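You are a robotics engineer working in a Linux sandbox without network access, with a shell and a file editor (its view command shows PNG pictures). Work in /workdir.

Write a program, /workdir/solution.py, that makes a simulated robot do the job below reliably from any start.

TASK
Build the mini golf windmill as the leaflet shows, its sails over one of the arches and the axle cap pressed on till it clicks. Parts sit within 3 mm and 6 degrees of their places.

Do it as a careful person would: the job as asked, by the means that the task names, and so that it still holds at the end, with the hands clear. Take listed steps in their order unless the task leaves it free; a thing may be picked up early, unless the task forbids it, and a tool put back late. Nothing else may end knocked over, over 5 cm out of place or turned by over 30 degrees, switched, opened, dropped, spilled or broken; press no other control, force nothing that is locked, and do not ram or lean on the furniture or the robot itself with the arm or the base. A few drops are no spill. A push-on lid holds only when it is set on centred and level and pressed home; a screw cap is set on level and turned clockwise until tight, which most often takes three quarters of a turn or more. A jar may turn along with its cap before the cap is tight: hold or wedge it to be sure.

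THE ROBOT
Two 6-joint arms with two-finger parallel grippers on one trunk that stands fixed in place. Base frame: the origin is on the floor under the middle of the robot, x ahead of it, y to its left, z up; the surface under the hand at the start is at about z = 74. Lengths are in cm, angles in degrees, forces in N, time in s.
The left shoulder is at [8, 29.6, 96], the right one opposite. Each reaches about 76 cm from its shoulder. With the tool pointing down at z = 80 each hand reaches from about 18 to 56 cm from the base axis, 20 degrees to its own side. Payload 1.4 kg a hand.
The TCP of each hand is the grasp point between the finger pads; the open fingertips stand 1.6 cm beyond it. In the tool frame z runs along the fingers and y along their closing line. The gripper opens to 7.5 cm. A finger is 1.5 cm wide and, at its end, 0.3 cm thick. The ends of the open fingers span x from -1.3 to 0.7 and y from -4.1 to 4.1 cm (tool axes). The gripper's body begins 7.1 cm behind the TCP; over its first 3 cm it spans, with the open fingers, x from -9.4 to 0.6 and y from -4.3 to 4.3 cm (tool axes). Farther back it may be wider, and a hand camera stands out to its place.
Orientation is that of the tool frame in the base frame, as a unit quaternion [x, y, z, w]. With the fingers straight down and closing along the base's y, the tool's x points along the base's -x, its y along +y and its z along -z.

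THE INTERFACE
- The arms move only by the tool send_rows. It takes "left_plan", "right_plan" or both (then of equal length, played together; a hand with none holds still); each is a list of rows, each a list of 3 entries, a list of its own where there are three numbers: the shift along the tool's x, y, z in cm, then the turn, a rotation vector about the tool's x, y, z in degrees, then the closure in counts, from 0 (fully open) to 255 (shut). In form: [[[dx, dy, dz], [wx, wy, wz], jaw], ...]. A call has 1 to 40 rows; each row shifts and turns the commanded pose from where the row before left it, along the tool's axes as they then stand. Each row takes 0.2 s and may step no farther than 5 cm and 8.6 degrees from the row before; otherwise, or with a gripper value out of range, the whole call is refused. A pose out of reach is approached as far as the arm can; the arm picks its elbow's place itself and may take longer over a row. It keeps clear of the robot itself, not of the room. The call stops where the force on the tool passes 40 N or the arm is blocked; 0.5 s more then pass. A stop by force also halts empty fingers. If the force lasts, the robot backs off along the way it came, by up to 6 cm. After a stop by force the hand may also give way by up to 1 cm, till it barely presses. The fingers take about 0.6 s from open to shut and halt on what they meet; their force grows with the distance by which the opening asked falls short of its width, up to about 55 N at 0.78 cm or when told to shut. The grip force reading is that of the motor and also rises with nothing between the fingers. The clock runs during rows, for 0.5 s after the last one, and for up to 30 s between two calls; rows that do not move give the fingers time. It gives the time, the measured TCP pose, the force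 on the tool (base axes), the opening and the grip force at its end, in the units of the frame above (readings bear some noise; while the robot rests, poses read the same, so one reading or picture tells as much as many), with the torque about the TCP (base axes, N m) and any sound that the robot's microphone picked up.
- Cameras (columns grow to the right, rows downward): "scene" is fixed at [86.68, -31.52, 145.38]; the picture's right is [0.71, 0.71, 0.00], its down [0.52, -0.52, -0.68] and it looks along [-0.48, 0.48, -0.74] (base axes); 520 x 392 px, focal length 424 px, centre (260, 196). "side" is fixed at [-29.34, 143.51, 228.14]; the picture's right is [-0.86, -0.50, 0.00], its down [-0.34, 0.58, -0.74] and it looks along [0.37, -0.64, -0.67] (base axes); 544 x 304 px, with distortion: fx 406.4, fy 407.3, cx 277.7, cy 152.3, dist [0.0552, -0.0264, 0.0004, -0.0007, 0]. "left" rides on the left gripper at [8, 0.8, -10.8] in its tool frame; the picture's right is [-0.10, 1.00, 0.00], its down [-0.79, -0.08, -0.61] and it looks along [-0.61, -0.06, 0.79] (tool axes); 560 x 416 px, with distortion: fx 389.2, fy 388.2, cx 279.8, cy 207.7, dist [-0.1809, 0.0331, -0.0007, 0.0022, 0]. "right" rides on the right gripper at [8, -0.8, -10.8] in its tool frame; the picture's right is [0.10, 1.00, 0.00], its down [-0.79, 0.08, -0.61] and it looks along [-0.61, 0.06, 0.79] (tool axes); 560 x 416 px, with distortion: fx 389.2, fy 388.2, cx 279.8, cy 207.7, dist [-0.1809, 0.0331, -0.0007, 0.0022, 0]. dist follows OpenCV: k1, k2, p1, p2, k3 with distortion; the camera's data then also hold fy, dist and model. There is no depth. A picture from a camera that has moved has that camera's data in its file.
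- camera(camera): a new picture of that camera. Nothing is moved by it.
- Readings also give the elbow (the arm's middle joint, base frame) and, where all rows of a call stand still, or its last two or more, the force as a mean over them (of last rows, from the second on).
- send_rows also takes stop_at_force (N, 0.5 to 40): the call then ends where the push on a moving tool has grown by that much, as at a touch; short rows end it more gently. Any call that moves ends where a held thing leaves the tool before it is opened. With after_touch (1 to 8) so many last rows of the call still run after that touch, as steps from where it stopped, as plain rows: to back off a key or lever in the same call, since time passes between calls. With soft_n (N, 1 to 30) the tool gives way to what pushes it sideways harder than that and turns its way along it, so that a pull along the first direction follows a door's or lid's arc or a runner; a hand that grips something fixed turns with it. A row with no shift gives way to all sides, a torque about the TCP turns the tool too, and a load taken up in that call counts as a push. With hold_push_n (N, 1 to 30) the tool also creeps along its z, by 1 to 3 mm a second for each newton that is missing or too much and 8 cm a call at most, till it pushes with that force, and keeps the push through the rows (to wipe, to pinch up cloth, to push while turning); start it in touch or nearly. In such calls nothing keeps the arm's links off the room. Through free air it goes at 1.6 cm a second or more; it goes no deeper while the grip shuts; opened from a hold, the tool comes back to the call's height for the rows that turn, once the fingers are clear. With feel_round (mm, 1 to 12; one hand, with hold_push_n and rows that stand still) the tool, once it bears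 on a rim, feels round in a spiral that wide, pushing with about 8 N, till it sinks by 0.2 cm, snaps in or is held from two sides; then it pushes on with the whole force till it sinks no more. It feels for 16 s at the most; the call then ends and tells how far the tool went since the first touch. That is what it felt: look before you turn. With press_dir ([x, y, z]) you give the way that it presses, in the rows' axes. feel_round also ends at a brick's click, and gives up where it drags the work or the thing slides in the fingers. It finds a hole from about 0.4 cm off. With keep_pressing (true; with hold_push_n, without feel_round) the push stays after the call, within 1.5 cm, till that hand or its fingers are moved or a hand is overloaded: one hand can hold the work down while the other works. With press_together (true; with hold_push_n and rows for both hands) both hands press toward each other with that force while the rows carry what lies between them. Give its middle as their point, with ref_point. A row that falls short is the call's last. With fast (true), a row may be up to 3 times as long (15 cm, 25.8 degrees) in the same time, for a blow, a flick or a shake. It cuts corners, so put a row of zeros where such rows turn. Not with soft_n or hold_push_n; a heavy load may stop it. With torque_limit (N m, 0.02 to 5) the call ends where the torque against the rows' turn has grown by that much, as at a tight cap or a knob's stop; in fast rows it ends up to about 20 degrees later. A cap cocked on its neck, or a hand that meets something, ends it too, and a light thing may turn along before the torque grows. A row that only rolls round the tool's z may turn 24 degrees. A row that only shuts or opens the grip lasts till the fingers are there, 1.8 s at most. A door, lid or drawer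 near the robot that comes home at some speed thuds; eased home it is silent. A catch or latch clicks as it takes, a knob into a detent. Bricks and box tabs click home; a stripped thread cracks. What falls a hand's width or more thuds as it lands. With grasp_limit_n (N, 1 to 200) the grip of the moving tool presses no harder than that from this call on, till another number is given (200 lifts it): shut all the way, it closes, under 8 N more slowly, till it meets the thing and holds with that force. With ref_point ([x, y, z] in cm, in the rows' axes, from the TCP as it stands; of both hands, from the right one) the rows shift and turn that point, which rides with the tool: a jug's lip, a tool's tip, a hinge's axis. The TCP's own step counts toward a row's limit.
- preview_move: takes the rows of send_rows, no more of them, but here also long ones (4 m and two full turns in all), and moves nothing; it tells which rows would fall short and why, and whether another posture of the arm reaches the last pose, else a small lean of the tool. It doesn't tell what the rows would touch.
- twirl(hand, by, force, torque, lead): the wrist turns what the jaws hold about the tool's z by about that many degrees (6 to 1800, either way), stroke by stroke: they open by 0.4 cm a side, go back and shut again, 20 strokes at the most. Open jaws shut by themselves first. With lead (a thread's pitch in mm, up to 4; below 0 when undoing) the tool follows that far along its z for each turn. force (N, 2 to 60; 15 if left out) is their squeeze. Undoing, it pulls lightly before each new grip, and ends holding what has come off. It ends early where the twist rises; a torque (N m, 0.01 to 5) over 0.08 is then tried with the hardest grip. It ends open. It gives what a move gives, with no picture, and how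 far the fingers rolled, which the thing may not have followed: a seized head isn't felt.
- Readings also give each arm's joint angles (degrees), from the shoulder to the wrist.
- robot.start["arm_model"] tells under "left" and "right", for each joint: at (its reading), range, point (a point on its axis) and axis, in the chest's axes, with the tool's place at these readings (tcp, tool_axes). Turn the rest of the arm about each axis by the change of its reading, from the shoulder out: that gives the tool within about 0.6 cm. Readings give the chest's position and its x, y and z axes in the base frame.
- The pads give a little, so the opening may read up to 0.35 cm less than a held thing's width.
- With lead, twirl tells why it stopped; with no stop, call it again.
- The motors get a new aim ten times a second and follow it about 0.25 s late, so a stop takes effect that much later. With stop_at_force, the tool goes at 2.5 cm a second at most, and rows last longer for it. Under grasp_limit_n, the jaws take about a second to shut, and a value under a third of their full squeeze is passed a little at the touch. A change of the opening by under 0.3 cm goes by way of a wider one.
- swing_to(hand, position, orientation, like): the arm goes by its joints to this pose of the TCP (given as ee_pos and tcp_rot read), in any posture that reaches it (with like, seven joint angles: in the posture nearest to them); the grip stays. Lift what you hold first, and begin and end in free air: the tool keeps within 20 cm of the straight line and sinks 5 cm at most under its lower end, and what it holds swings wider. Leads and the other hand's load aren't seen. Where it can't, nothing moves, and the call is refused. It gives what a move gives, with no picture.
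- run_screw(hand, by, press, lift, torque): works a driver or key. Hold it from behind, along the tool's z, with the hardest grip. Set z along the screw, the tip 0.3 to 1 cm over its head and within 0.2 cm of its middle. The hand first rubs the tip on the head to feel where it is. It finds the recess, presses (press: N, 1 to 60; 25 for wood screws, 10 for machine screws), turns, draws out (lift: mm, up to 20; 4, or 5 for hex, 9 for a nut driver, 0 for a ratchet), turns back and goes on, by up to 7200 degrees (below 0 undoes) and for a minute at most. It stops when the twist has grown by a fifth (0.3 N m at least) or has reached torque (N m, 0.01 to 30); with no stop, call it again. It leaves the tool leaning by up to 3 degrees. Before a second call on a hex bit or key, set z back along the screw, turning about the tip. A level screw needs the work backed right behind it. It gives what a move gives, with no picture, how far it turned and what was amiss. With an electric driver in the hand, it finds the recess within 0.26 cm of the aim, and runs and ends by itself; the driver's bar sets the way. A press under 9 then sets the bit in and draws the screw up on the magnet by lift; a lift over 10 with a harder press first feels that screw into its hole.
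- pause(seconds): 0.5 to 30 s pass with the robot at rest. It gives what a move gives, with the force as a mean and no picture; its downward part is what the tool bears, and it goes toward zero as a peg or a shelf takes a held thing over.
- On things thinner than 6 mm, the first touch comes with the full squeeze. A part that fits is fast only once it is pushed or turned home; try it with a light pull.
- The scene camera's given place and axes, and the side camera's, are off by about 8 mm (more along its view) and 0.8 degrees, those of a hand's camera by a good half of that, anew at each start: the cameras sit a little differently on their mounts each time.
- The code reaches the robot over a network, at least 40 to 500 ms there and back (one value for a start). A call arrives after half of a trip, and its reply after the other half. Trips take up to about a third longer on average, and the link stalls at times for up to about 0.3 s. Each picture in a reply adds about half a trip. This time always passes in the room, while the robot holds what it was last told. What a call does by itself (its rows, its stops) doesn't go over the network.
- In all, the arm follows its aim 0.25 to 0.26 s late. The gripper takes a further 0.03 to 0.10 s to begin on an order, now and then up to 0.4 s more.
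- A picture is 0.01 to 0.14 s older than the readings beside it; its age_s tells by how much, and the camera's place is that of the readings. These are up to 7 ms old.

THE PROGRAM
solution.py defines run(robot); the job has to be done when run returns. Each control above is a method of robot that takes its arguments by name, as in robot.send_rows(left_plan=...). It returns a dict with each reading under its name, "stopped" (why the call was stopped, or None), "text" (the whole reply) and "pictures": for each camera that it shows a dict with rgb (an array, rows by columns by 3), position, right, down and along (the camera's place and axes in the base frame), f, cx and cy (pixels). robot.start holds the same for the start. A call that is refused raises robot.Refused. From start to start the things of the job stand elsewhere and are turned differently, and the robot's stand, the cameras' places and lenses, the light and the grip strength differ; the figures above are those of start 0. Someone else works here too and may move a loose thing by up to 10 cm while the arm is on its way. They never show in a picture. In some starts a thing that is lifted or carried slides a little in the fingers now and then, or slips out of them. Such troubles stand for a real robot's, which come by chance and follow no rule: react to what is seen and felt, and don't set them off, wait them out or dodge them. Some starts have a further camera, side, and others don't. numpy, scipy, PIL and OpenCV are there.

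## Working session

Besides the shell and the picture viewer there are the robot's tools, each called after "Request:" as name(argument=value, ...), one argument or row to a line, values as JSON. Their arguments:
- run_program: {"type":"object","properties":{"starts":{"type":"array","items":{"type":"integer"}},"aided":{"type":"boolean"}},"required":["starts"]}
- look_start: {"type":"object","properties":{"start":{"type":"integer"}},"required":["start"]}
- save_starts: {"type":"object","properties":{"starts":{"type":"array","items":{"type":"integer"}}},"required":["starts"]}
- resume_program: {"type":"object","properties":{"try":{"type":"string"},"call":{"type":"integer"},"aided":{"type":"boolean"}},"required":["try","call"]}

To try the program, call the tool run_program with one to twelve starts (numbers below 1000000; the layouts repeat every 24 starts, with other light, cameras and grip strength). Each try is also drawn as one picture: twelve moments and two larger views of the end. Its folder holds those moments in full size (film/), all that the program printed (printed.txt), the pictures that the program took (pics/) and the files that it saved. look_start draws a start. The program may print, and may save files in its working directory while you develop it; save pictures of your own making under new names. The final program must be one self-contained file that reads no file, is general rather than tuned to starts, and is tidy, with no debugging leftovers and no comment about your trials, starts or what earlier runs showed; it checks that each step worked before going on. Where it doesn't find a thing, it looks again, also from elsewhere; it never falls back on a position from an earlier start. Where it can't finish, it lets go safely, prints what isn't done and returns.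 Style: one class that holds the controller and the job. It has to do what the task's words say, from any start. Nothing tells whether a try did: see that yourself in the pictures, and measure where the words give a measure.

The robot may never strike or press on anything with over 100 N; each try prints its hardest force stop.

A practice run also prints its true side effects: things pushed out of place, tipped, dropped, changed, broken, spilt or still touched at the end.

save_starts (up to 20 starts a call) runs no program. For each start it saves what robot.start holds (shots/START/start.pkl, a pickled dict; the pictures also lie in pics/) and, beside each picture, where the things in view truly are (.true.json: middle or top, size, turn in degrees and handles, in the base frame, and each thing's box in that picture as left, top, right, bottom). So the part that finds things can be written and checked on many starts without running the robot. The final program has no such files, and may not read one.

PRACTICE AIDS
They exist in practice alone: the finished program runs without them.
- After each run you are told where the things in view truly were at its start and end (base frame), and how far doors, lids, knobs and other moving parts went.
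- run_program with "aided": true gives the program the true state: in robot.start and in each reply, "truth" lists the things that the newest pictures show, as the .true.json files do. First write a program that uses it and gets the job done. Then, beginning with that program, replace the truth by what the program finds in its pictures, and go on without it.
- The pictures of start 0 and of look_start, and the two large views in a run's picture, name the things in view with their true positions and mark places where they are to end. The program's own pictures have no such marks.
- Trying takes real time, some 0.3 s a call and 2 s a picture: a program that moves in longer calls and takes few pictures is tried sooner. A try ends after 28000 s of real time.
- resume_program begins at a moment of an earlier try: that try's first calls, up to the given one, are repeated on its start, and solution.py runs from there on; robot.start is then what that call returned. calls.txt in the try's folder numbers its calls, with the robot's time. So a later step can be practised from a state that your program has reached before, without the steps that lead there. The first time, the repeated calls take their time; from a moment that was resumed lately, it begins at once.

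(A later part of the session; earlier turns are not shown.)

```bash
cd /workdir; cat src/h_class.py
```

```text
# ---------------------------------------------------------------- the job

Trouble = RuntimeError


class WindmillBuilder:
    """Controls both arms and carries out the leaflet's steps."""

    def __init__(self, robot):
        self.robot = robot
        self.rng = np.random.default_rng(0)
        self.arms = {name: make_arm(robot.start, name) for name in ("left", "right")}
        self.fixed = {name: None for name in robot.start["pictures"] if name not in self.arms}
        self.casts, self.clicked, self.setbacks = {}, False, 0
        self.bodies = {body.name: body for body in make_kit()}
        self.stand, self.board, self.base, *self.parts = self.bodies.values()
        self.read(robot.start)

    # ------------------------------------------------------------ moving

    def other(self, arm):
        return self.arms["left" if arm.name == "right" else "right"]

    def read(self, reply):
        self.reply = reply
        for sound in re.findall(r"snap|click|pop", reply.get("heard") or ""):
            self.clicked = sound != "pop" and self.bodies["sails"].done
        for arm in self.arms.values():
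            R = Rotation.from_quat(reply[arm.name + "_tcp_rot"]).as_matrix()
            set_motors(arm, solve(arm, inv(arm.chest) @ pose(reply[arm.name + "_ee_pos"], R)))
            arm.width, arm.force = reply[arm.name + "_width"], np.array(reply[arm.name + "_wrist_force"])

    @staticmethod
    def rows(arm, commands):
        """Rows of tool steps for these commands, rounded as the robot rounds them, and their sum."""
        aim, rows = arm.aim, []
        for T in frames(arm, commands)[:, 6]:
            step = inv(aim) @ T
            shift, spin = step[:3, 3].round(2), np.degrees(rotvec(step)).round(2)
            rows.append([shift.tolist(), spin.tolist(), arm.jaw])
            aim = aim @ pose(shift, rot(np.radians(spin)))
        return rows, aim

    def send(self, *plans, **options):
        """Sends each arm, in pairs of arm and commands, through its commands for the motors."""
        for start in range(0, len(plans[1]), 40):
            for arm, commands in zip(plans[::2], plans[1::2]):
                low, high = arm.limits + [[DEGREE], [-DEGREE]]
                chunk = np.clip(commands[start:start + 40], np.maximum(low, [-9, -9, 18 * DEGREE, -9, -9, -9]), high)
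                options[arm.name + "_plan"], aim = self.rows(arm, chunk)
                for change in np.diff([arm.command, *chunk], axis=0):
                    arm.lead = np.clip(arm.lead + change, -FRICTION, FRICTION)
                arm.in_step, arm.aim, arm.command = False, aim, chunk[-1]
            self.read(self.robot.send_rows(**options))
            self.log("send", arm.name, len(chunk), "lag", (arm.command - arm.motors) / DEGREE, "F", arm.force, "w", arm.width, self.reply["stopped"], lvl=2)  #dbg
            if self.reply["stopped"]:
                raise Trouble(f"a move was stopped: {self.reply['stopped']}")
            for arm in plans[::2]:
                arm.in_step = True

    def follow(self, arm, commands):
        """Sends commands that nothing should resist, and checks that the arm has got there."""
        self.send(arm, commands)
        miss = gap(arm.aim, frames(arm, arm.motors)[6])
        if norm(miss[:3]) > 1.5 or norm(miss[3:]) > 4 * DEGREE:
            self.get_in_step(arm)
            arm.way_out = Z
            raise Trouble(f"the {arm.name} arm fell short")

    def get_in_step(self, arm):
        """Gives the arm a command in absolute terms, from which later rows are counted."""
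        arm.command, arm.aim = arm.motors, frames(arm, arm.motors)[6]
        T = arm.chest @ arm.aim
        self.read(self.robot.swing_to(hand=arm.name, position=T[:3, 3].tolist(),
                                      orientation=Rotation.from_matrix(T[:3, :3]).as_quat().tolist()))
        arm.in_step = True

    def glide(self, arm, goal, speed=4.0):
        """Moves the tool along a straight line, at so many cm a second."""
        d = gap(goal, arm.tool)
        count = int(max(norm(d[:3]) / (0.2 * speed), norm(d[3:]) / (3 * DEGREE))) + 1
        path = joints_for(arm, nudge(arm.tool, np.linspace(0, d, count + 1)[1:]))
        if not np.isfinite(path).all():
            raise Trouble("the straight way is out of reach")
        lag = np.clip(arm.command - arm.motors + take_up(arm, path[-1] - arm.q), -DEGREE, DEGREE)
        self.follow(arm, motors_for(arm, path)[0] + lag)

    def creep(self, arm, goal, point, way, step=0.3, within=np.inf, steer=0.6):
        """Moves a point of the tool to its goal in short steps along `way`, and steers it onto its
        line with the three large joints, which stick least. It ends `within` so much of that line.
        False if the way was barred."""
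        goal, arm.way_out = goal @ pose(point), -way
        for count in range(40):
            miss = gap(goal, arm.tool @ pose(point))
            ahead, aside = miss[:3] @ way, across(miss[:3], way)
            J = jacobian(arm, point)
            lag = J @ (arm.command - arm.motors)
            self.log("  creep", dg(miss), "lag", dg(lag), arm.force, lvl=2)  #dbg
            if lag[:3] @ way > 1.1 or (lag[:3] @ way > 0.4 and -arm.force @ way > 7):
                return False
            if ahead < 0.07 and norm(aside) < within:
                break
            within += 0.005 * (ahead < 0.07)
            stride = np.clip(ahead if within > 1 else 0.6 * ahead, -0.1 * (ahead < -0.1), max(step, 0.25 * ahead))
            spin = limited(lag[3:] + 0.4 * miss[3:], 1.5 * DEGREE) - lag[3:]
            spin *= ahead > 0.5 and norm(miss[3:]) > 0.4 * DEGREE
            sideways = across(lag[:3], way)
            sideways = limited(sideways + limited(steer * aside, 0.15 + 0.1 * ahead), DEGREE * norm(J[:3, 1])) - sideways
            spin += limited(J[3:, :3] @ np.linalg.solve(J[:3, :3], sideways), 2.5 * DEGREE * norm(sideways))
            change = np.linalg.solve(J, np.r_[way * stride + sideways, spin])
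            if count == 0:
                change += take_up(arm, np.linalg.solve(J, np.r_[way * ahead, 0, 0, 0]))
            self.send(arm, np.linspace(arm.command, arm.command + change, 2 + int(stride / 0.5))[1:])
        return True

    def grip(self, arm, width, **options):
        arm.jaw = int(np.clip(255 * (1 - width / OPENING), 0, 255))
        self.send(arm, np.array([arm.command] * 2), **options)

    def open(self, arm, width=OPENING):
        """Sets the empty fingers to this width, where they have room for it."""
        self.back_off(arm)
        if abs(arm.width - min(width, OPENING)) > 0.15:
            self.grip(arm, width)

    # ------------------------------------------------------------ planning moves

    def surroundings(self):
        """The table, the leaflet's easel and the robot's stand."""
        return [box((-99, 99), (-99, 99), (-50, 0)),
                box((0, 30), (-25, 25), (-20, 32)) @ inv(pose(17 * X, turn(Y, 28.8))),
                hulls_of(self.stand)[0]]

    def obstacles(self, *without):
        """The surroundings and every thing whose place is known."""
        without += tuple(arm.held for arm in self.arms.values())
        return self.surroundings() + [h for body in self.bodies.values()
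                                      if body.T is not None and body not in without for h in hulls_of(body)]

    @staticmethod
    def clutter():
        """The table beyond the board's ends, where other things may lie."""
        heap = np.array([[x, y, z] for x in (-15, 35) for y, z in ((29, 0), (29, 2), (35, 8), (70, 8))])
        return [hull(heap), hull(heap * [1, -1, 1])]

    def load(self, arm):
        points = apply(arm.grip, arm.held.shape.points) if arm.held else np.zeros((0, 3))
        return points[::len(points) // 120 + 1]

    def route(self, arm, goal, margin, direct):
        """Postures between which the arm can go to the goal in straight lines of its joints, with
        this margin on its way, and in a single line only if `direct`. None if there are none."""
        other = self.other(arm)
        hulls = self.obstacles() + self.clutter() + arm_hulls(other, other.q, other.width)

        def room(q):
            return clearance(arm, q, arm.width, hulls, self.load(arm))[0]

        nodes = ends = np.array([arm.q, goal])
        room_at_ends = room(ends)

        @functools.cache
        def clear(i, k):
            line = np.linspace(nodes[i], nodes[k], int(norm(nodes[k] - nodes[i]) / (2 * DEGREE)) + 3)
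            need = (room_at_ends - 0.1 + 5 * norm(line[:, None] - ends, axis=2)).min(1).clip(None, margin)
            return all((room(line[some]) > need[some]).all() for some in (slice(1, None, 5), slice(None)))

        if direct and clear(0, 1):
            return ends
        middles = tool_at(arm, arm.q + self.rng.uniform(-0.3, 1.3, (300, 1)).clip(0, 1) * (goal - arm.q))
        sizes = self.rng.uniform(0.3, 1.1, (300, 1))
        vias = joints_for(arm, shifted(middles, sizes * self.rng.normal([-3, 0, 9], [7, 8, 6], (300, 3))))
        vias = vias + sizes ** 3 * self.rng.normal(0, [0, 0, 0, 0.3, 0.3, 0.3], vias.shape)
        vias = vias[strain(arm, vias) < 0.7 + strain(arm, ends).clip(None, 1).max()]
        nodes = np.vstack([ends, vias[room(vias) > margin + 0.4][:100]])
        lengths = norm((nodes[:, None] - nodes) * [2, 2, 2, 1, 1, 0.5], axis=2) + 0.3
        lengths[:2, :2] = np.inf
        for _ in range(400):
            before, path = dijkstra(lengths, indices=0, return_predecessors=True)[1], [1]
            while path[0] > 0:
                path.insert(0, before[path[0]])
            if path[0] < 0:
                break
            blocked = next((edge for edge in zip(path, path[1:]) if not clear(*sorted(edge))), None)
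            if not blocked:
                return nodes[path]
            lengths[blocked] = lengths[blocked[::-1]] = np.inf
        return None

    @staticmethod
    def paced(arm, stops):
        """Commands for the motors that lead through these postures, slowing down at each."""
        path = []
        for a, b in zip(stops, stops[1:]):
            poses = tool_at(arm, np.linspace(a, b, 11))
            steps = inv(poses[:-1]) @ poses[1:]
            count = 3 + int(10 * max(norm(steps[:, :3, 3], axis=1).max() / 3.2,
                                     norm(rotvec(steps), axis=1).max() / (6 * DEGREE)))
            pace = np.minimum(3, 1 + np.minimum(np.arange(count), np.arange(count)[::-1])).cumsum()
            path += list(a + np.outer(pace / pace[-1], b - a))
        return motors_for(arm, np.array(path))[0]

    def is_allowed(self, arm, commands):
        """Asks the robot whether the arm can follow these commands."""
        sketch = self.rows(arm, commands[::-(len(commands) // 40 + 1)][::-1])[0]
        preview = self.robot.preview_move(**{arm.name + "_plan": sketch})["text"]
        if "every row is in reach" not in preview: self.log("PREVIEW", preview[:400])  #dbg
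        return "every row is in reach" in preview

    def travel(self, arm, goal):
        """Goes to a posture through free air. An idle other arm makes way if need be."""
        if not np.isfinite(goal).all():
            raise Trouble(f"the {arm.name} arm's goal is out of reach")
        self.back_off(arm)
        direct = True
        for margin in (1.8, 1.8, 1.8, 1.2, 1.2, 1.2, 0.7, 0.7):
            stops = self.route(arm, goal, margin, direct)
            direct &= stops is None
            if stops is not None and self.is_allowed(arm, commands := self.paced(arm, stops)):
                self.log("travel", arm.name, margin, len(stops) - 1, len(commands), goal / DEGREE, tool_at(arm, goal)[:3, 3])  #dbg
                return self.follow(arm, commands)
            if not self.other(arm).held and goal is not arm.home:
                self.withdraw(self.other(arm))
        raise Trouble(f"the {arm.name} arm has no free way")

    def viewpoint(self, arm, target, prefer, distances=(26, 33), avoid=()):
        """A posture from which the hand's camera sees the target. `prefer` gives a cost for each
        direction from the target to the camera."""
        grid = np.meshgrid(np.arange(0, 360, 20), [10, 22, 35, 50, 65, 80], np.arange(-120, 121, 30), distances)
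        azimuth, elevation, roll, away = (g.ravel() + self.rng.uniform(-2, 2, g.size) for g in grid)
        sight = turn(Z, azimuth) @ turn(Y, 90 + elevation) @ turn(Z, roll)
        R, back = sight @ turn(Y, 28), -sight[:, :, 2]
        q = joints_for(arm, pose(target + back * away[:, None] - R @ arm.mount[:3, 3], R))
        cost = strain(arm, q) + prefer(back) + 0.015 * away + 0.08 * np.nan_to_num(norm(q - arm.q, axis=1))
        best = np.argsort(cost)[:min(600, np.isfinite(cost).sum())]
        if len(best):
            other = self.other(arm)
            hulls = self.obstacles() + arm_hulls(other, other.q, other.width) + list(avoid)
            room = clearance(arm, q[best], arm.width, hulls + self.clutter(), self.load(arm))[0]
            for i in best[room > 3]:
                if not screened(target + back[[i]] * 7, target + back[i] * away[i], hulls)[0]:
                    return q[i]
        raise Trouble(f"the {arm.name} hand has no place to look from")

    # ------------------------------------------------------------ looking

    def known(self):
        return [body for body in self.bodies.values() if not body.lost]

    def holder(self, part):
        return next((arm for arm in self.arms.values() if arm.held is part), None)

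    def riders(self, body):
        """The fitted parts that move along with the body."""
        return [rider for part in self.parts if part.done and part.on == body.name
                for rider in [part] + self.riders(part)]

    def picture(self, name):
        view = make_view(name, self.robot.camera(camera=name)["pictures"][name], self.casts.get(name, 0))
        arm = self.arms.get(name)
        if arm:
            view.T, terms = arm.tool @ arm.mount, camera_terms(arm)
            view.cov = terms @ arm.cov @ terms.T + spread(0.025, 0.09)
        elif self.fixed[name]:
            view.T, view.cov = self.fixed[name].T, self.fixed[name].cov + spread(0.03, 0.02)
        robot = [h for each in self.arms.values() for h in arm_hulls(each, each.q, each.width, loaded=False)]
        view.screens = [h @ view.T for h in robot + (hulls_of(self.stand) if arm else [])]
        return view

    def balance(self, view):
        """Takes the camera's colour cast from the board and the green of the base."""
        casts = []
        for colour, top, half in (("board", pose(Z * BOARD_TOP), [14, 26, 0]),
                                  ("green", self.base.T, [6, 9, 0])):
            points = apply(top, 0.01 * Z + self.rng.uniform(-1, 1, (300, 3)) * half)
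            points = points[sees(view, points, self.known())]
            if len(points) > 40:
                tones = np.median(sample(view.tones, project(view, points)), 0)
                casts.append(tones - COLOURS[colour][:3])
        if len(casts) == 2:
            self.casts[view.name] = np.mean(casts, 0)
            view.tones -= self.casts[view.name]

    def calibrate(self, arm, view):
        """Finds how the camera sits on its mount from the outline of the open fingers."""
        own = Record(**{**vars(view), "T": arm.mount, "cov": arm.cov[30:, 30:] + spread(0.04, 0.1),
                        "screens": []})
        before = own.cov
        fingers = Record(name="fingers", shape=finger_shape(arm.side, arm.width), T=pose(),
                         cov=spread(0.002, 0.01))
        fit([own], [fingers], seek=[own])
        self.log("mount", arm.name, round(own.share, 2), dg(gap(own.T, arm.told_mount)))  #dbg
        if own.share > 0.85:
            learn(arm, np.eye(36)[30:], before, gap(own.T, arm.mount), own.cov)
        return own.share > 0.85

    def look(self, *names, seek=(), again=False):
        """Takes pictures and fits the cameras, the mill and the held part to them. The things in
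        `seek` are fitted too, and may be as far off as their covariances say."""
        self.read(self.robot.pause(seconds=0.5))
        views, bodies = [self.picture(name) for name in names], self.known()
        self.board.cov = spread(0.002, 0.005)
        moving = [body for body in bodies if body.done or body in seek or self.holder(body)]
        for body in moving:
            body.riders = self.riders(body)
            body.cov = body.cov + spread(*PLAY.get(body.kind, (0.03, 0.3)), body.T)
        for thing in views + bodies:
            thing.prior = thing.T, thing.cov
        ties = [(part, body) for body in bodies for part in bodies
                if part.done and part.on == body.name and body is not self.base]
        fit(views, bodies, seek=views + list(seek), ties=ties)
        for view in views: self.log("look", view.name, "%.2f of %d" % (view.share, view.expected), dg(gap(view.T, view.prior[0])), view=view)  #dbg
        self.log("   ", " ".join("%s %.2f/%d" % (b.name[:2] + b.kind[:4], b.share, b.expected) for b in bodies if b.expected > 3))  #dbg
        doubted = [view for view in views if view.name in self.arms and view.share < 0.8 and view.expected > 20]
        if doubted and not again:
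            for view in doubted:
                loosen(self.arms[view.name])
            for body in bodies:
                body.T, body.cov = body.prior
            return self.look(*names, seek=seek, again=True)
        for body in bodies:
            if body not in moving or (body.share < 0.5 and body.expected > 5):
                body.T, body.cov = body.prior[0], AT_REST
                if body.done and (support := self.bodies.get(body.on)) in bodies:
                    body.T = support.T @ inv(support.prior[0]) @ body.T
        views = [view for view in views if view.share > 0.55 and view.expected > 20]
        for view in views:
            self.adopt(view)
        for arm in self.arms.values():
            if arm.held:
                arm.grip = inv(arm.tool) @ arm.held.T
        sails = self.bodies["sails"]
        if views and sails in moving and not self.holder(sails) and sails.share < 0.7 and sails.expected > 60:
            self.recognise(sails, views, sails.T @ spins(48)[:12])  # they turn freely
        return views

    def adopt(self, view):
        """Takes over what a fitted view tells about its camera."""
        if view.name not in self.casts:
            self.balance(view)
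        if view.name in self.fixed:
            self.fixed[view.name] = view
        else:
            arm, (T, cov) = self.arms[view.name], view.prior
            held, arm.held = arm.held, None
            learn(arm, camera_terms(arm), cov, gap(view.T, T), view.cov)
            arm.held = held

    def look_at(self, arm, target, direction=Z, distances=(33, 40)):
        self.open(arm)
        self.travel(arm, self.viewpoint(arm, target, lambda back: 3 * (1 - back @ unit(direction)), distances))
        return self.look(arm.name)

    def ground(self, xy):
        """The height of the table, or of the board, rack, base or deck over it, at each place."""
        height = np.zeros(len(xy))
        for body in self.known():
            local = apply(inv(body.T), np.c_[xy, height])[:, :2]
            for solid in body.shape.solids[:{"board": None, "base": 1, "deck": 1}.get(body.kind, 0)]:
                inside = ((local > solid.outline.min(0)) & (local < solid.outline.max(0))).all(1)
                height[inside] = body.T[2, 3] + solid.high
        return height

    def try_pose(self, part, views, T, cov):
        """Fits a copy of the part to the views, from this pose on."""
        trial, others = make_body("trial", part.kind, T), [body for body in self.known() if body is not part]
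        for _ in range(2):
            trial.cov = cov
            fit([Record(**vars(view)) for view in views], [trial], others, seek=[trial])
        in_the_open = distance(apply(trial.T, [part.shape.middle]), self.surroundings())[0] > -0.8
        trial.share *= in_the_open and trial.expected > min(11 * part.shape.radius, 60)
        return trial

    def recognise(self, part, views, hints):
        """Searches the views for the part near each of these poses."""
        tried = [self.try_pose(part, views, T, spread([0.3, 0.3, 0.6], 3, T)) for T in hints]
        self.log("hints", part.name, *["| %s %.2f/%d" % (t.T[:3, 3].round(1), t.share, t.expected) for t in tried])  #dbg
        best = max(tried, key=lambda trial: trial.share, default=None)
        if best and best.share > 0.75:
            part.T, part.cov, part.share, part.lost = best.T, best.cov, best.share, False

    def guesses(self, part, views, turns, xy, margin):
        """The poses of the part, resting on the ground in these turns and with its middle over these
        places, that the views resemble most, each after its score."""
        others, shape, guesses = self.known(), part.shape, []
        for view in views:
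            view.clear = clearings(view, others)
        for R in turns:
            points = (shape.points - shape.middle) @ R.T
            height = -points[:, 2].min()
            feet = points[points[:, 2] < 0.1 - height, :2]
            feet = (feet[np.r_[feet.argmin(0), feet.argmax(0)]] + feet.mean(0)) / 2
            spots = np.c_[xy, np.max([self.ground(xy + foot) for foot in feet], 0) + height]
            spots = spots[distance(spots, self.obstacles(part)) > 0.5 * min(height, 1)]
            total, weight = np.zeros(len(spots)), np.full(len(spots), 0.15)
            for view in views:
                here = sees(view, spots + 0.5 * height * Z, others)
                sharpness = np.minimum(1, view.focal[0] / norm(spots[here] - view.T[:3, 3], axis=1) / 10)
                total[here] += sharpness * resemblance(view, shape, R, spots[here] - R @ shape.middle, margin)
                weight[here] += sharpness
            scores = total / weight
            guesses += [(scores[i], pose(spots[i] - R @ shape.middle, R)) for i in np.argsort(-scores)[:60]]
        return sorted(guesses, key=lambda guess: -guess[0])

    def sweep(self, part, views, turns, middle, half, margin, tries):
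        """Searches an area for the part in these turns, and fits so many of the best guesses."""
        xy = np.stack(np.meshgrid(*(m + np.arange(-h, h, 1.5 * margin) for m, h in zip(middle, half))), -1)
        centre, size, tried = pose(part.shape.middle), part.shape.radius, []
        for score, T in self.guesses(part, views, turns, xy.reshape(-1, 2), margin):
            if all(norm(gap(T @ centre, trial.T @ centre)[:3]) > 1.5 for trial in tried):
                tried.append(self.try_pose(part, views, T, spread([margin, margin, 0.5 * margin + 0.1], 7)))
                tried[-1].score = score
                if len(tried) == tries or (tried[-1].share > 0.9 and tried[-1].expected > 20 * size):
                    break
        self.log("detect", part.name, *["| %s %.2f %.2f/%d" % (t.T[:3, 3].round(1), t.score, t.share, t.expected) for t in tried])  #dbg
        best = max(tried, key=lambda trial: trial.share + trial.score, default=None)
        if best and best.share > 0.5 and best.score > 0.2:
            if best.share < 0.88:  # it may lean on something
                tilts = np.c_[np.zeros((6, 3)), turn(Z, np.arange(6) * 60) @ X * min(0.45, 1.3 / size)]
                leaning = shifted(nudge(best.T @ centre, tilts), 0.3 * Z) @ inv(centre)
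                tried = [self.try_pose(part, views, T, spread(margin, 7)) for T in leaning]
                best = max(tried + [best], key=lambda trial: trial.share)
                self.log("leaning", *["| %s %.2f/%d" % (t.T[:3, 3].round(1), t.share, t.expected) for t in tried])  #dbg
            if best.share > 0.8:
                part.T, part.cov, part.lost = best.T, best.cov, False

    def detect(self, part, views, hints=(), middle=(0, 0), half=(24, 38)):
        """Searches the views for a lost part: at the hinted poses, then in each way that it can lie."""
        if not views:
            raise Trouble("the pictures don't show the work place")
        self.recognise(part, views, hints)
        margin = np.clip(0.12 * part.shape.radius, 0.22, 0.55)
        for rest in part.rests:
            if part.lost:
                period = PERIOD.get(part.kind, 1) if abs(rest[2, 2]) > 0.9 else 360 / (1 + part.round)
                angles = np.arange(-period / 2, period / 2, np.degrees(2 * margin / part.shape.radius))
                self.sweep(part, views, turn(Z, angles) @ rest, middle, half, margin, 5)

    def find_board(self):
        """Lays the world frame on the board as a fixed camera sees it."""
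        xy = np.array(list(itertools.product(np.arange(24, 62, 1.3), np.arange(-26, 26, 1.3))))
        spots, turns = np.c_[xy, np.full(len(xy), TABLE)], turn(Z, np.arange(-16, 17, 4))
        views, trials = [self.picture(name) for name in self.fixed], []
        for view in views:
            scores = np.array([resemblance(view, SHAPES["board with base"], R, spots, 1.0) for R in turns])
            best = np.unravel_index(scores.argmax(), scores.shape)
            trial = make_body("board", "board with base", pose(spots[best[1]], turns[best[0]]))
            for _ in range(2):
                trial.cov = spread(1.2, [0.8, 0.8, 2.5])
                racked = [make_body(p.name, p.kind, trial.T @ p.T) for p in self.parts if p.T is not None]
                fit([Record(**{**vars(view), "cov": spread(0.01, 0.01)})], [trial], racked, seek=[trial])
            self.log("board", view.name, trial.T[:3, 3], rotvec(trial.T) / DEGREE, "%.2f %.2f/%d" % (scores.max(), trial.share, trial.expected))  #dbg
            trials.append(trial)
        best = max(trials, key=lambda trial: (trial.share - 0.5) * trial.expected)
        if best.share < 0.6 or best.expected < 40:
            return False
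        world = inv(pose([*best.T[:2, 3], TABLE], rot(Z * rotvec(best.T))))
        for view in views:
            view.T, view.cov = world @ view.T, spread(1.3, 0.8)
            self.fixed[view.name] = view
        self.stand.T, self.stand.cov = world, spread([1.5, 1.5, 0.1], [0.05, 0.05, 0.8])
        for arm in self.arms.values():
            arm.base = world @ arm.base
            set_motors(arm, arm.motors)
        return True

    def scan(self, lean=0.0):
        """Views of the whole work place from all cameras, the hands leaning by chance so much."""
        empty = [arm for arm in self.arms.values() if not arm.held]
        for arm in empty:
            self.withdraw(arm)
        views = self.look(*self.fixed, seek=[self.stand])
        for arm in empty:
            for target, direction in (([2, 10, 0], [-0.3, 0.1, 1]), ([-11, 4, 0], [0.1, 0.3, 1]),
                                      ([-8, 25, 0], [0, -0.1, 1]), ([9, 24, 0], [-0.6, 0.2, 1])):
                mirror, seen = np.array([1, arm.side, 1]), []
                with contextlib.suppress(Trouble):
                    seen = self.look_at(arm, target * mirror, direction * mirror + self.rng.normal(0, [lean, lean, 0]))
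                if seen and arm.calibrations < 3:
                    arm.calibrations += self.calibrate(arm, seen[0])
                views += seen
            self.withdraw(arm)
        return views

    def survey(self):
        """Finds the board, calibrates both hands on it and finds the loose parts."""
        if not self.find_board():
            raise Trouble("the work board was not found")
        views = self.scan()
        for name in ("sails", "deck", "tube", "cap", "spacer"):
            self.detect(self.bodies[name], views)

    @staticmethod
    def is_withdrawn(arm):
        return norm(arm.q - arm.home) < 8 * DEGREE

    def withdraw(self, arm):
        """Takes the hand up and to its own side."""
        if not self.is_withdrawn(arm):
            self.travel(arm, arm.home)
```

```bash
cd /workdir; cat lg.sh seg.sh; grep -n "STATE\|RETRY\|TROUBLE\|BARRED\|FOUND\|TAMP" runs/040_start153/log.txt | cut -c1-200; ls runs/040_start153 | head -50
```

```text
#!/bin/bash
# lg.sh RUN from to pattern
awk -v a=$2 -v b=$3 '$2>=a && $2<=b' $(ls -d /workdir/runs/$1 | tail -1)/log.txt | grep -E "${4:-.}" | sed -E 's/^. +([0-9]+) +[0-9]+ +/\1 /; s/ +/ /g; s/\[ /[/g; s/ \]/]/g; s/(^|[^0-9])0\.([0-9])/\1.\2/g' | cut -c1-${5:-190}
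#!/bin/bash
# seg.sh RUN 'from state' 'to state' regex [width]
f=$(ls -d /workdir/runs/$1 | tail -1)/log.txt
a=$(grep "STATE $2 call" $f | head -1 | awk '{print $2}'); b=$(grep "STATE $3 call" $f | tail -1 | awk '{print $2}')
/workdir/lg.sh "$1" ${a:-0} ${b:-9999} "$4" ${5:-170}
102:1   70    26 STATE first plain wall call 70 t 115.7
163:1  105    27 STATE first plain wall done call 105 t 147.7
208:1  131    28 STATE second plain wall call 131 t 188.0
295:0  190    31 FOUND second plain wall [6.55 3.84 2.46] [0.01 0.01 1.  ] True 
297:1  190    31 STATE second plain wall done call 190 t 250.5
338:1  214    33 STATE first arched wall call 214 t 290.6
488:0  297    35 RETRY first arched wall 3.75 [3.85 0.31 4.23]
505:1  305    35 STATE first arched wall again call 305 t 373.7
592:0  357    37 RETRY first arched wall 3.75 [3.76 0.38 1.41]
619:1  370    37 BARRED first arched wall [4.83 0.11 0.91]
625:0  374    37 RETRY first arched wall 3.75 [5.1  0.04 0.16]
636:1  379    37 STATE first arched wall again call 379 t 441.5
650:1  386    38 BARRED first arched wall [5.27 0.21 1.08]
656:0  390    38 RETRY first arched wall 3.75 [5.61 0.31 1.67]
718:1  422    39 BARRED first arched wall [2.08 0.29 0.85]
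749:0  449    41 FOUND first arched wall [9.72 0.08 2.47] [ 0.01 -0.    1.  ] False 
751:1  449    41 STATE first arched wall done call 449 t 519.6
792:1  472    44 STATE second arched wall call 472 t 560.0
912:1  538    46 STATE second arched wall done call 538 t 621.6
956:1  564    47 STATE deck call 564 t 663.6
1027:1  604    48 STATE deck done call 604 t 700.9
1076:1  632    51 STATE tube call 632 t 745.7
1175:1  687    52 STATE tube done call 687 t 796.0
1222:1  714    53 STATE head call 714 t 840.0
1297:1  756    54 STATE head done call 756 t 878.9
1319:1  774    57 TROUBLE the spacer isn't seen where it was
1320:1  774    57 STATE trouble 774 call 774 t 903.8
1335:0  788    58 FOUND spacer [-16.51   0.16   0.83] [0.01 0.   1.  ] False 
1374:1  809    60 STATE spacer again call 809 t 959.7
1471:1  861    61 STATE spacer done call 861 t 1010.0
1512:1  885    62 STATE sails call 885 t 1057.4
1615:1  941    64 STATE sails done call 941 t 1110.2
1655:1  965    66 STATE cap call 965 t 1159.6
1763:1 1024    67 STATE cap done call 1024 t 1224.0
calls.txt
film
film.png
log.txt
pics
printed.txt
rec.pkl
solution.py
state_cap.pkl
state_cap_done.pkl
state_deck.pkl
state_deck_done.pkl
state_first_arched_wall.pkl
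state_first_arched_wall_again.pkl
state_first_arched_wall_done.pkl
state_first_plain_wall.pkl
state_first_plain_wall_done.pkl
state_head.pkl
state_head_done.pkl
state_sails.pkl
state_sails_done.pkl
state_second_arched_wall.pkl
state_second_arched_wall_done.pkl
state_second_plain_wall.pkl
state_second_plain_wall_done.pkl
state_spacer_again.pkl
state_spacer_done.pkl
state_trouble_774.pkl
state_tube.pkl
state_tube_done.pkl
```

```bash
cd /workdir; ./lg.sh 040_start153 214 452 'measure|RETRY|BARRED|sits|FOUND|travel|observer' 230
```

```text
214 observer right [-.98 -.04 .2] side [1. -.08 .01]
217 measure first arched wall .90/191 .98/119 [.31 -.28 10.14 .42 -.94 .68] slid [-.29 .05 .19 .31 .21 -.59] on [6.51 0. 2.43] 
224 measure first arched wall .94/200 .99/119 [.15 -.12 8.23 .69 .05 -1.28] slid [-.15 .12 .12 1.16 .4 1.73] on [6.51 0. 2.43] 
230 measure first arched wall .89/193 .98/120 [.12 -.03 7.71 .44 .32 -1.74] slid [.23 .11 -.16 .38 -.36 -.1] on [6.49 .01 2.44] 
237 measure first arched wall .85/200 .99/120 [-.16 .11 7.67 .59 .83 -1.63] slid [.03 .01 -.05 -.03 -.05 -.11] on [6.49 .01 2.44] 
246 measure first arched wall .92/193 .99/119 [.11 -0. 7.89 .5 .2 -1.65] slid [.03 .04 -.02 -.19 .09 .24] on [6.52 .02 2.42] 
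253 measure first arched wall .88/197 .99/119 [-.07 .01 6.81 .02 -.66 -2.22] slid [-.01 -.03 .03 .17 -.35 1.31] on [6.53 .01 2.42] 
264 measure first arched wall .89/130 1.00/122 [-.11 -.09 4.51 -.33 .43 .22] slid [-.09 -.1 -.01 .47 .11 -.54] on [6.51 .03 2.43] 
272 measure first arched wall .94/161 1.00/121 [-.2 -.07 3.98 -.29 .81 3.22] slid [-.01 -.12 .02 -1.71 .07 -2.36] on [6.5 .02 2.43] 
285 measure first arched wall .89/160 1.00/123 [-.23 -.12 4.01 .23 1.7 3.62] slid [.04 -.04 .05 .13 .51 -.43] on [6.54 .02 2.42] 
297 measure first arched wall .90/159 .99/124 [-.27 -.14 3.85 -.7 2.4 3.41] slid [-.04 -.02 -.01 .22 -.34 -.02] on [6.58 .02 2.41] 
297 RETRY first arched wall 3.75 [3.85 .31 4.23]
304 travel right 1.8 1 7 [54.74 19.88 107.49 20.89 36.41 84.34] [-6.61 4.8 17.12]
305 observer right [-.89 .3 .35] side [.83 -.35 -.42]
311 measure first arched wall .81/198 .96/117 [.21 .19 5.35 -.4 .82 2.81] slid [.05 .14 -.55 -.35 .25 .82] on [6.5 .12 2.54] 
324 measure first arched wall .73/174 .98/114 [.14 -.02 4.51 -0. .89 -1.08] slid [-0. -.21 .02 1.42 .25 .67] on [6.52 .13 2.5] 
331 measure first arched wall .83/181 .98/115 [-.08 .04 3.83 -1.85 .12 -4.28] slid [-.01 -.2 .01 1.92 -1.86 2.4] on [6.54 .12 2.48] 
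343 measure first arched wall .74/141 .99/113 [.42 -.12 4.07 -.64 .06 -2.12] slid [-.13 .42 .23 -1.42 1.04 -1.23] on [6.52 .09 2.49] 
357 measure first arched wall .87/147 1.00/114 [.37 -.13 3.76 -.24 .08 -1.39] slid [.08 .09 .05 -.51 .62 -1.06] on [6.55 .08 2.49] 
357 RETRY first arched wall 3.75 [3.76 .38 1.41]
365 measure first arched wall .77/195 .98/108 [.09 -.05 5.41 .01 -.65 -1.1] slid [-0. -.31 -.05 -.46 .26 .43] on [6.54 .05 2.45] 
370 BARRED first arched wall [4.83 .11 .91]
374 measure first arched wall .75/202 .97/108 [.04 -.04 5.1 -.07 .01 .14] slid [.08 .03 -.06 .03 .36 -.23] on [6.53 .03 2.47] 
374 RETRY first arched wall 3.75 [5.1 .04 .16]
378 travel right 1.8 1 12 [39.85 14.01 129.51 -13.55 15.7 14.28] [-2.83 -4.04 13.07]
379 observer right [-.93 -.31 .18] side [.87 .2 .45]
382 measure first arched wall .83/204 .99/91 [.09 -.18 5.72 -.34 .14 .09] slid [.02 -.02 .26 .12 -.64 0.] on [6.53 .04 2.43] 
386 BARRED first arched wall [5.27 .21 1.08]
390 measure first arched wall .96/204 .99/92 [.25 -.16 5.61 -.5 -.46 1.52] slid [.07 .24 -.09 -1.47 .12 -.64] on [6.51 .01 2.44] 
390 RETRY first arched wall 3.75 [5.61 .31 1.67]
396 measure first arched wall .94/219 .98/87 [.21 -.15 6.4 -.56 -.29 1.5] slid [-.01 -.01 0. .04 -.14 -.1] on [6.51 .01 2.45] 
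405 measure first arched wall .94/190 .97/97 [-.12 -.03 4.29 .7 .26 -.31] slid [-.03 0. .03 -.02 .02 .24] on [6.54 -.01 2.45] 
411 measure first arched wall .96/157 .99/95 [.06 -.14 3.91 .71 -.09 -.44] slid [.05 .04 -.04 -.14 .08 .03] on [6.53 .01 2.44] 
419 measure first arched wall .96/148 .99/90 [.08 .05 2.96 .58 -.69 -.39] slid [.02 .04 0. -.2 -.01 .27] on [6.53 .02 2.44] 
422 BARRED first arched wall [2.08 .29 .85]
426 measure first arched wall .89/129 .99/96 [.06 -.02 2.29 1.06 .34 .28] slid [.16 -.02 -.33 -.01 2.11 -.66] on [6.52 0. 2.45] 
432 sits first arched wall .42/133 [2.09 .33 2.44] skew .2 
433 travel right 1.8 1 14 [-10. -5. 100. 62. 0. 0.] [-8.76 -34.34 28.33]
436 travel left 1.8 2 29 [-25.16 35.59 75.79 48.29 16.96 -84.09] [3.89 1.66 19.59]
442 travel left 1.8 1 10 [-39.6 18.49 108.43 20.78 -6.18 -60.7] [-3.92 .83 15.57]
446 travel left 1.8 1 21 [-36.12 30.14 82.89 47.7 -6.01 50.55] [2.36 8.31 17.76]
449 FOUND first arched wall [9.72 .08 2.47] [.01 -0. 1.] False 
452 travel left 1.8 2 11 [-15.95 6.68 126.28 40.63 23.47 72.38] [-10.5 20.4 11.61]
```

```bash
cd /workdir; cat src/g_parts.py; cat src/d_kit.py
```

```text
# ---------------------------------------------------------------- the leaflet's steps

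SQUEEZE = {"plain wall": 30, "arched wall": 30, "deck": 30, "tube": 8, "head": 12, "spacer": 12,
           "sails": 15, "cap": 20}  # N
AT_REST = spread(0.05, 0.4)  # how well the pose of an undisturbed thing is known
# How much a thing may shift (cm) and turn (degrees) unnoticed between two looks, in its own axes.
PLAY = {"base": ([0.03, 0.03, 0.003], [0.02, 0.02, 0.3]), "tube": (0.03, [0.3, 0.3, 0]),
        "head": (0.03, [0.3, 0.3, 0.8]), "sails": (0.05, [0.8, 0.8, 1.5])}
# How many degrees an upright thing turns till it looks the same.
PERIOD = {"base": 180, "plain wall": 180, "arched wall": 180, "deck": 180, "head": 360, "sails": 90}
SEATING_FORCE = 6  # N
HAND_OVER = 4.0  # the cost of passing a part from hand to hand
NEW_GRASP = 10.0  # the cost of laying it down and taking it anew


def spins(count):
    return pose(R=turn(Z, np.arange(count) * 360 / count))


def pinches(point, closing, width, tilts, cost=0.0, floor=None, down=-Z):
    """Grasps of a point along the closing line, the fingers tilted about that line: the tool's
    pose in the part's frame, the width and a cost. With `floor`, the fingertips reach that level."""
    grasps = []
    for z, y in itertools.product(turn(closing, np.array(tilts)) @ down, (closing, -closing)):
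        R = axes_of(np.cross(y, z), y, z)
        T = pose(point - R @ PAD, R)
        if floor is not None:
            T = shifted(T, -down * (floor + (apply(T, FINGER_TIP) @ down).max()))
        grasps.append((T, width, cost))
    return grasps


def backstops(side):
    """Poses of the shut fingers behind the head's back edge on this side, level with the axle."""
    tools = []
    for angle in (0, 10, 20):
        normal = turn(Z, side * angle) @ X
        point = np.array([2.5, side * 2.48, AXLE_Z]) + 0.68 * normal
        tools += pinches(point, normal, 0, np.arange(-100, 101, 10), 0.01 * abs(angle - 5))
    return [(T @ pose(0.8 * Z), width, cost) for T, width, cost in tools if T[1, 2] * side < -0.75]


def make_body(name, kind, T=None, **fields):
    return Record(name=name, kind=kind, shape=SHAPES[kind], T=T, cov=AT_REST, share=0.0, expected=0.0,
                  riders=[], lost=T is None, **{"on": None, "done": False, **fields})


def make_part(name, kind, grasps, twins, rests, on, seat, gates, tip, rack=None):
    """A part that goes, along its own -z, to `seat` in the frame of the body `on`.

    `twins` are the turns that leave it the same, `rests` the ways it can lie loose, `gates` the
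    distances from the seat at which it has to find an opening, `tip` the level of its leading end,
    and `rack` its place in the board's racks, if it has one.
    """
    fitting = [(T, width, cost + 0.6 * min(1, 1 + T[2, 2])) for T, width, cost in grasps
               if distance(apply(T, hand_cloud(width + 0.5)[0]), SHAPES[kind].hulls).min() > 0.05
               and distance(apply(inv(T), SHAPES[kind].points), hand_hulls(width + 0.5)).min() > 0.05]
    poses, widths, costs = map(np.array, zip(*fitting))
    # An arched wall slides home by itself, so an arm at the end of its reach may let it go short of
    # its seat, and leaning toward the robot as far as the slots allow. A leaning wall would wedge in
    # the slots' upper half, so it makes a detour and comes down beside them.
    early = [(1.2, 0, 0.7), (2.2, 3, 1.1), (2.7, 6.5, 1.6), (3.1, 10, 2.3)]
    releases = [(0, 0, 0)] + early * (kind == "arched wall")
    return make_body(name, kind, None if rack is None else pose(rack), grasps=poses, widths=widths,
                     costs=costs, twins=twins, round=len(twins) > 2, rests=rests, on=on, seat=seat,
                     ends=spins(24) if kind == "sails" else twins,
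                     gates=gates, tip=Z * tip, origin=None, steady=False, short=0, slant=pose(), detour=0,
                     releases=[(short, pose(4 * Z, turn(Y, -lean)) @ pose(-4 * Z), (0.7 + 0.07 * lean) * (lean > 0), cost)
                               for short, lean, cost in releases])


def make_kit():
    """The robot's stand, the board, the base, and the parts in the leaflet's order."""
    all_round, steep = np.arange(-180, 180, 10), np.arange(-60, 61, 10)
    flips = pose(R=turn(X, np.array([0, 180])))
    either_end = (flips[:, None] @ spins(24)).reshape(-1, 4, 4)
    on_side, upside_down = turn(X, 90), turn(X, 180)
    plain_rests = [on_side, EYE, turn(Y, 90)]
    arched_rests = [turn(Y, 90), EYE, on_side, upside_down]
    head_rests = [*turn(X, np.array([0, 90, -90, 140.4, -140.4])), turn(Y, 90)]
    plain = [grasp for x, z, cost in [(0, 6.2, 0), (1.8, 6.2, 0.1), (4, 6.4, 0.4), (3.6, 2.5, 0.3)]
             for grasp in pinches([x, 0, z], Y, 0.6, all_round, cost)]
    arched = [grasp for y, z, cost in [(0, 6.4, 0), (0, 6.9, 0.2), (2.2, 6.9, 0.3), (4.9, 6.7, 0.7)]
              for grasp in pinches([0, y, z], X, 0.6, np.arange(-111, 112, 3), cost)]
    arched += pinches([0, 4.5, 3], X, 0.6, all_round, 0.3)
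    deck = [grasp for R in turn(Z, np.arange(0, 180, 15))
            for grasp in pinches([0, 0, 2], R @ Y, 3.78, steep, floor=0.85)]
    tube = [grasp for z in (1, 2.6) for grasp in pinches([0, 0, z], Y, 4.5, np.arange(0, 101, 10))]
    head = pinches([0, 0, 1.9], Y, 4.96, np.arange(-180, 180, 3))
    spacer = pinches([0, 0, 0], Y, 2.4, np.arange(0, 61, 10), floor=-0.5)
    sails = [grasp for R in turn(Z, np.array([47, 57]))  # the hand's camera looks between two sails
             for grasp in pinches([0, 0, 1], R @ Y, 2.8, np.arange(0, 41, 10), floor=0.8)]
    cap = pinches([0, 0, 1], Y, 2.8, np.arange(0, 41, 10), floor=0.3)
    # Grasps for parts that have fallen over.
    plain += pinches([0, 0, 8.45], X, 2.4, steep, 2, floor=-0.2, down=-Y)
    arched += [grasp for y in (-3.95, 3.95) for grasp in pinches([0, y, 2.2], Y, 2.9, steep, 2, floor=-0.2, down=X)]
    head += [grasp for y, z in ((0, 3.5), (-1.5, 2), (1.5, 2)) for grasp in pinches([0, y, z], X, 5, all_round, 2)]
    spacer += pinches([0, 0, 0.6], Y, 2.4, [60, 70, 80, 90], 1.5)
    sails += pinches([6.8, 0.8, 0.3], Y, 3.05, steep, 2, floor=-1, down=Z)
    cap += pinches([0, 0, 1.05], Y, 2.8, [50, 60, 70, 80, 90], 1.5) + pinches([0, 0, 0], Y, 2.8, [0, 15, 30], 2, floor=-0.9, down=Z)

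    def on_axle(x):
        return pose([AXLE_ROOT - x, 0, AXLE_Z], turn(Y, -90))

    return [
        make_body("stand", "stand"),
        make_body("board", "board", pose()),
        make_body("base", "base", pose(BASE_ON_BOARD), rests=[EYE], round=False, origin=None, done=True),
        make_part("first plain wall", "plain wall", plain, spins(2), plain_rests, "base",
                  pose(-Y * WALL_Y), [1.1], -1.1, rack=(8, 17, 2.2)),
        make_part("second plain wall", "plain wall", plain, spins(2), plain_rests, "base",
                  pose(Y * WALL_Y), [1.1], -1.1, rack=(8, 23, 2.2)),
        make_part("first arched wall", "arched wall", arched, spins(2), arched_rests, "base",
                  pose(X * ARCH_X), [7.5, 3.75], 0, rack=(-4.5, 20, 1)),
        make_part("second arched wall", "arched wall", arched, spins(2), arched_rests, "base",
                  pose(-X * ARCH_X), [7.5, 3.75], 0, rack=(-10.5, 20, 1)),
        make_part("deck", "deck", deck, spins(2), [EYE], "base",
                  pose(Z * WALL_HEIGHT), [1.2], 0),
        make_part("tube", "tube", tube, either_end, [EYE, on_side], "deck",
                  pose(Z * 5.1), [2.2], -4.5),
        make_part("head", "head", head, spins(1), head_rests, "tube",
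                  pose(Z * 4.5), [2.0], -2.0, rack=(-7.5, 1.5, 3.1)),
        make_part("spacer", "spacer", spacer, either_end, [EYE, on_side], "head",
                  on_axle(0.8), [4.6], -0.8),
        make_part("sails", "sails", sails, spins(4), [EYE, upside_down], "head",
                  on_axle(1.6), [3.0], 0),
        make_part("cap", "cap", cap, spins(24), [EYE, on_side], "head",
                  on_axle(3.6), [1.0], 0),
    ]


# ---------------------------------------------------------------- the kit

TABLE = 74.0  # in the robot's base frame
BOARD_HALF, BOARD_TOP = np.array([15.0, 27.0]), 0.6
BASE_ON_BOARD = np.array([6.5, 0.0, 2.4])  # the middle of the base's top
WALL_HEIGHT, WALL_Y, ARCH_X = 7.5, 3.8, 3.2
AXLE_Z, AXLE_ROOT, AXLE_TIP = 2.0, -2.5, -7.1  # in the head's frame
CAP_HEIGHT = 1.3
CAP_OVER = pose(CAP_HEIGHT * Z, turn(X, 180))  # swaps the cap's ends


def block(x, y, half_x, half_y, top):
    outline = mirrored([[half_x - 0.25, -half_y], [half_x, 0.25 - half_y], [half_x, half_y - 0.25],
                        [half_x - 0.25, half_y]])
    return prism(outline + [x, y], BOARD_TOP, top, "z", "wood", smooth=True)


def ring(radius, bore, low, high, colour, inside="hole"):
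    marks = [(circle(0, 0, bore, 16 if bore < 1 else 28), inside, end) for end in (-1, 1)]
    return prism(circle(0, 0, radius), low, high, "z", colour, marks=marks, smooth=True)


def base_plate(x, y, top):
    marks = [(rect(x, y + side * WALL_Y, 1.6, 0.33), "hole", 1) for side in (-1, 1)]
    marks.append((rect(x, y, 6.99, 0.15), "any", 1))
    return prism(rect(x, y, 7, 9.5), top - 1.8, top, "z", "green", "wood", marks)


def make_shapes():
    board = [prism(rect(0, 0, *BOARD_HALF), 0, BOARD_TOP, "z", "board"), block(8, 20, 5.5, 6, 2.2),
             block(-7.5, 20, 5.5, 6.2, 2.6), block(-7.5, 1.5, 2.8, 2.8, 3.1)]
    deck_marks = [(rect(0, y, 1.25, 0.37), "any", end) for y in (-WALL_Y, WALL_Y) for end in (-1, 1)]
    plain = mirrored([[1.35, -1.1], [1.55, -0.9], [1.55, 0], [4.8, 0], [4.8, 7.5], [3.75, 7.5],
                      [3.55, 7.3], [3.55, 3.75], [2.85, 3.75], [2.85, 7.3], [2.65, 7.5], [1.2, 7.5],
                      [1.2, 8.5], [1.0, 8.7]])
    bow = [[2.5 * np.sin(a), 3.2 + 2.5 * np.cos(a)] for a in np.radians([0.1, 30, 60, 90])]
    arch = mirrored(bow + [[2.5, 0], [3.25, 0], [3.45, 0.2], [3.45, 3.78], [4.15, 3.78],
                           [4.15, 0.2], [4.35, 0], [5.4, 0], [5.4, 7.48]])
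    blade = np.array([[0.8, -0.73], [8.25, -0.73], [8.25, 2.42], [3.4, 2.04], [0.8, 0.62]])
    blades = [prism(blade @ turn(Z, a)[:2, :2].T, 0, 0.6, "z", "white", "flute")
              for a in (0, 90, 180, 270)]
    gable = [[-2.48, 0], [2.48, 0], [2.48, 3.55], [0, 5.6], [-2.48, 3.55]]
    card = (-0.3, 0.3)
    return {
        "stand": make_shape([prism(rect(0, 0, 16.5, 43), 80, 86, "z", "finger")], 1.5,
                            [box((-16.5, 16.5), (-43, 43), (80, 86)), box((-4, 4), (-4, 4), (0, 156))]),
        "board": make_shape(board, 0.5),
        "board with base": make_shape(board + [base_plate(*BASE_ON_BOARD)], 0.5),
        "base": make_shape([base_plate(0, 0, 0)], 0.5),
        "plain wall": make_shape([prism(plain, *card, "y", "card", "flute")], 0.4,
                                 [box((-4.8, 4.8), card, (0, 7.5)), box((-1.2, 1.2), card, (7, 8.7)),
                                  box((-1.55, 1.55), card, (-1.1, 1))]),
        "arched wall": make_shape([prism(arch, *card, "x", "red", "flute")], 0.4,
                                  [box(card, (-5.4, 5.4), (5, 7.5)), box(card, (2.5, 5.4), (0, 7)),
                                   box(card, (-5.4, -2.5), (0, 7))]),
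        "deck": make_shape([prism(rect(0, 0, 5, 6), 0, 0.6, "z", "card", "flute", deck_marks),
                            prism(circle(0, 0, 1.89), 0.6, 2.4, "z", "cork", smooth=True, rims=(-1,)),
                            prism(circle(0, 0, 1.65), 2.75, 2.8, "z", "cork", smooth=True, rims=(1,))]),
        "tube": make_shape([ring(2.25, 1.93, -4.5, 4.5, "grey", "any")]),
        "head": make_shape([prism(gable, AXLE_ROOT, 2.5, "x", "red"),
                            prism(circle(0, AXLE_Z, 0.4, 12), AXLE_TIP + 0.1, AXLE_ROOT, "x", "wood",
                                  smooth=True),
                            prism(circle(0, 0, 1.89), -1.6, 0, "z", "cork", smooth=True, rims=()),
                            prism(circle(0, 0, 1.65), -2, -1.95, "z", "cork", smooth=True, rims=(-1,))],
                           0.3),
        "spacer": make_shape([ring(1.2, 0.43, -0.8, 0.8, "cork")], 0.25),
        "sails": make_shape(blades + [ring(1.4, 0.44, 0.6, 1.8, "blue"),
                                      prism(circle(0, 0, 1.1), 0, 0.6, "z", "white", smooth=True,
                                            rims=())]),
        "cap": make_shape([prism(circle(0, 0, 1.4), 0, CAP_HEIGHT, "z", "yellow", smooth=True)], 0.25),
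    }


SHAPES = make_shapes()
```

```bash
cd /workdir; ./lg.sh 040_start153 0 1100 'look (scene|side)' 150; ./lg.sh 040_start153 280 450 ' look ' 120; cat runs/040_start153/printed.txt | tail -20 | cut -c1-200; ls runs/040_start153/film
```

```text
11 look scene .95 of 454 [.94 .45 -.52 -.44 .93 .03] #10
11 look side .91 of 377 [.84 .86 .45 .05 -.31 .19] #11
769 look scene .52 of 306 [-.02 .03 .17 -.07 -.12 -.06] #768
769 look side .89 of 400 [1.09 .04 -.43 -.04 .68 .13] #769
774 look scene .54 of 306 [.01 .02 .15 -.08 -.13 -.1] #773
774 look side .90 of 404 [1. .01 -.43 -.03 .62 .09] #774
282 look left .75 of 411 [-.06 0. -.03 -.15 .01 -.07] #281
282 look right .96 of 592 [.02 -0. -0. .1 .11 -.01] #282
285 look left .77 of 422 [-.01 -.08 .1 .07 -.09 -.12] #284
285 look right .96 of 594 [-0. .01 -.01 .04 .06 .01] #285
294 look left .76 of 412 [-0. -.06 -.11 -.07 .22 -.1] #293
294 look right .97 of 585 [-.01 -0. -.02 .05 .02 .02] #294
297 look left .74 of 411 [.03 -.08 -.09 -.04 .25 -.12] #296
297 look right .98 of 588 [-0. .01 -.02 .05 .02 .02] #297
308 look left .63 of 412 [.08 .05 .08 .2 -.22 .19] #307
308 look right .81 of 720 [.25 .16 -.31 .11 .5 -.33] #308
311 look left .65 of 404 [.2 -.07 -.3 -.34 -.17 -0.] #310
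311 look right .80 of 723 [.22 .16 -.21 .22 .55 -.3] #311
321 look left .72 of 399 [.05 -.16 .04 -.06 -.09 .13] #320
321 look right .87 of 722 [.04 .11 -.07 .08 .11 -.12] #321
324 look left .74 of 415 [.16 .04 .1 -.08 -.04 -.01] #323
324 look right .85 of 696 [.02 .08 -.04 .18 .11 -.13] #324
328 look left .78 of 372 [.07 .07 -.05 .11 .16 -.14] #327
328 look right .89 of 681 [.03 .01 -.07 .1 .03 -.09] #328
331 look left .79 of 429 [.09 .06 -.08 .08 .14 -.22] #330
331 look right .88 of 685 [.02 .02 -.05 .09 .06 -.06] #331
343 look left .82 of 368 [-.02 .09 .05 -.34 -.21 -.03] #342
343 look right .90 of 686 [.03 .01 -0. .14 .07 -.14] #343
354 look left .72 of 382 [.01 -.05 0. .11 -.08 .08] #353
354 look right .93 of 674 [.01 .02 -.01 .04 .12 -.09] #354
357 look left .85 of 368 [.14 -.1 -.09 -.01 -.08 -.18] #356
357 look right .93 of 671 [.01 .01 -.03 .04 .09 -.07] #357
365 look left .84 of 424 [-.08 .04 .04 -.05 .06 -.03] #364
365 look right .90 of 698 [.04 -.02 -.04 .08 .12 -.11] #365
374 look left .92 of 423 [.04 -.05 .1 -.1 -.27 .03] #373
374 look right .90 of 710 [.02 .01 -.02 .14 .07 -.11] #374
382 look left .93 of 392 [.06 -.03 .08 .19 .07 -.07] #381
382 look right .92 of 643 [0. .1 -.11 .01 .05 -.34] #382
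390 look left .98 of 393 [.07 -.11 .09 .11 -.11 -.09] #389
390 look right .97 of 644 [-.02 -0. 0. -.05 0. -.13] #390
396 look left .96 of 402 [.05 -.05 -.02 .04 -.02 -.09] #395
396 look right .96 of 664 [-.01 -0. .03 -.04 -0. -.08] #396
405 look left .88 of 456 [.02 -.05 .01 .09 -.03 -.1] #404
405 look right .96 of 595 [.03 -.03 .02 -.1 -.01 -.08] #405
411 look left .97 of 390 [.04 -.12 0. .07 .05 -.11] #410
411 look right .96 of 612 [-.01 0. -0. -.09 .04 -.06] #411
419 look left .96 of 340 [.07 -.06 -.05 .02 .02 -.15] #418
419 look right .97 of 587 [-.01 .01 .01 -.07 0. -.05] #419
426 look left .81 of 229 [.07 -.04 -0. .12 -.19 .1] #425
426 look right .83 of 587 [-.01 .01 .02 -.03 .04 -.08] #426
432 look left .88 of 388 [.05 -.11 -0. .07 -.04 -.19] #431
432 look right .82 of 571 [.01 -.03 .01 -.02 -.02 -.07] #432
439 look left .73 of 580 [-.05 -.06 -.04 .01 -.2 -.8] #439
441 look left .83 of 576 [.09 -.17 -.17 .37 -.42 -1.28] #441
445 look left .89 of 676 [.36 .01 -.19 .2 -.16 -.7] #445
449 look left .92 of 788 [.22 -.25 -.06 -.41 -.48 -1.05] #449
FOUND second plain wall [6.55 3.84 2.46] [0.01 0.01 1.  ] True 
RETRY first arched wall 3.75 [3.85 0.31 4.23]
RETRY first arched wall 3.75 [3.76 0.38 1.41]
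RETRY first arched wall 3.75 [5.1  0.04 0.16]
RETRY first arched wall 3.75 [5.61 0.31 1.67]
FOUND first arched wall [9.72 0.08 2.47] [ 0.01 -0.    1.  ] False 
Setback: the spacer isn't seen where it was
FOUND spacer [-16.51   0.16   0.83] [0.01 0.   1.  ] False 
SOUND heard: snap
SKEW 1.0
The windmill is built.
t 1257.4 cpu 69
00_0s.png
01_37s.png
02_94s.png
03_146s.png
04_229s.png
05_323s.png
06_496s.png
07_650s.png
08_799s.png
09_905s.png
10_1057s.png
11_1258s.png
```

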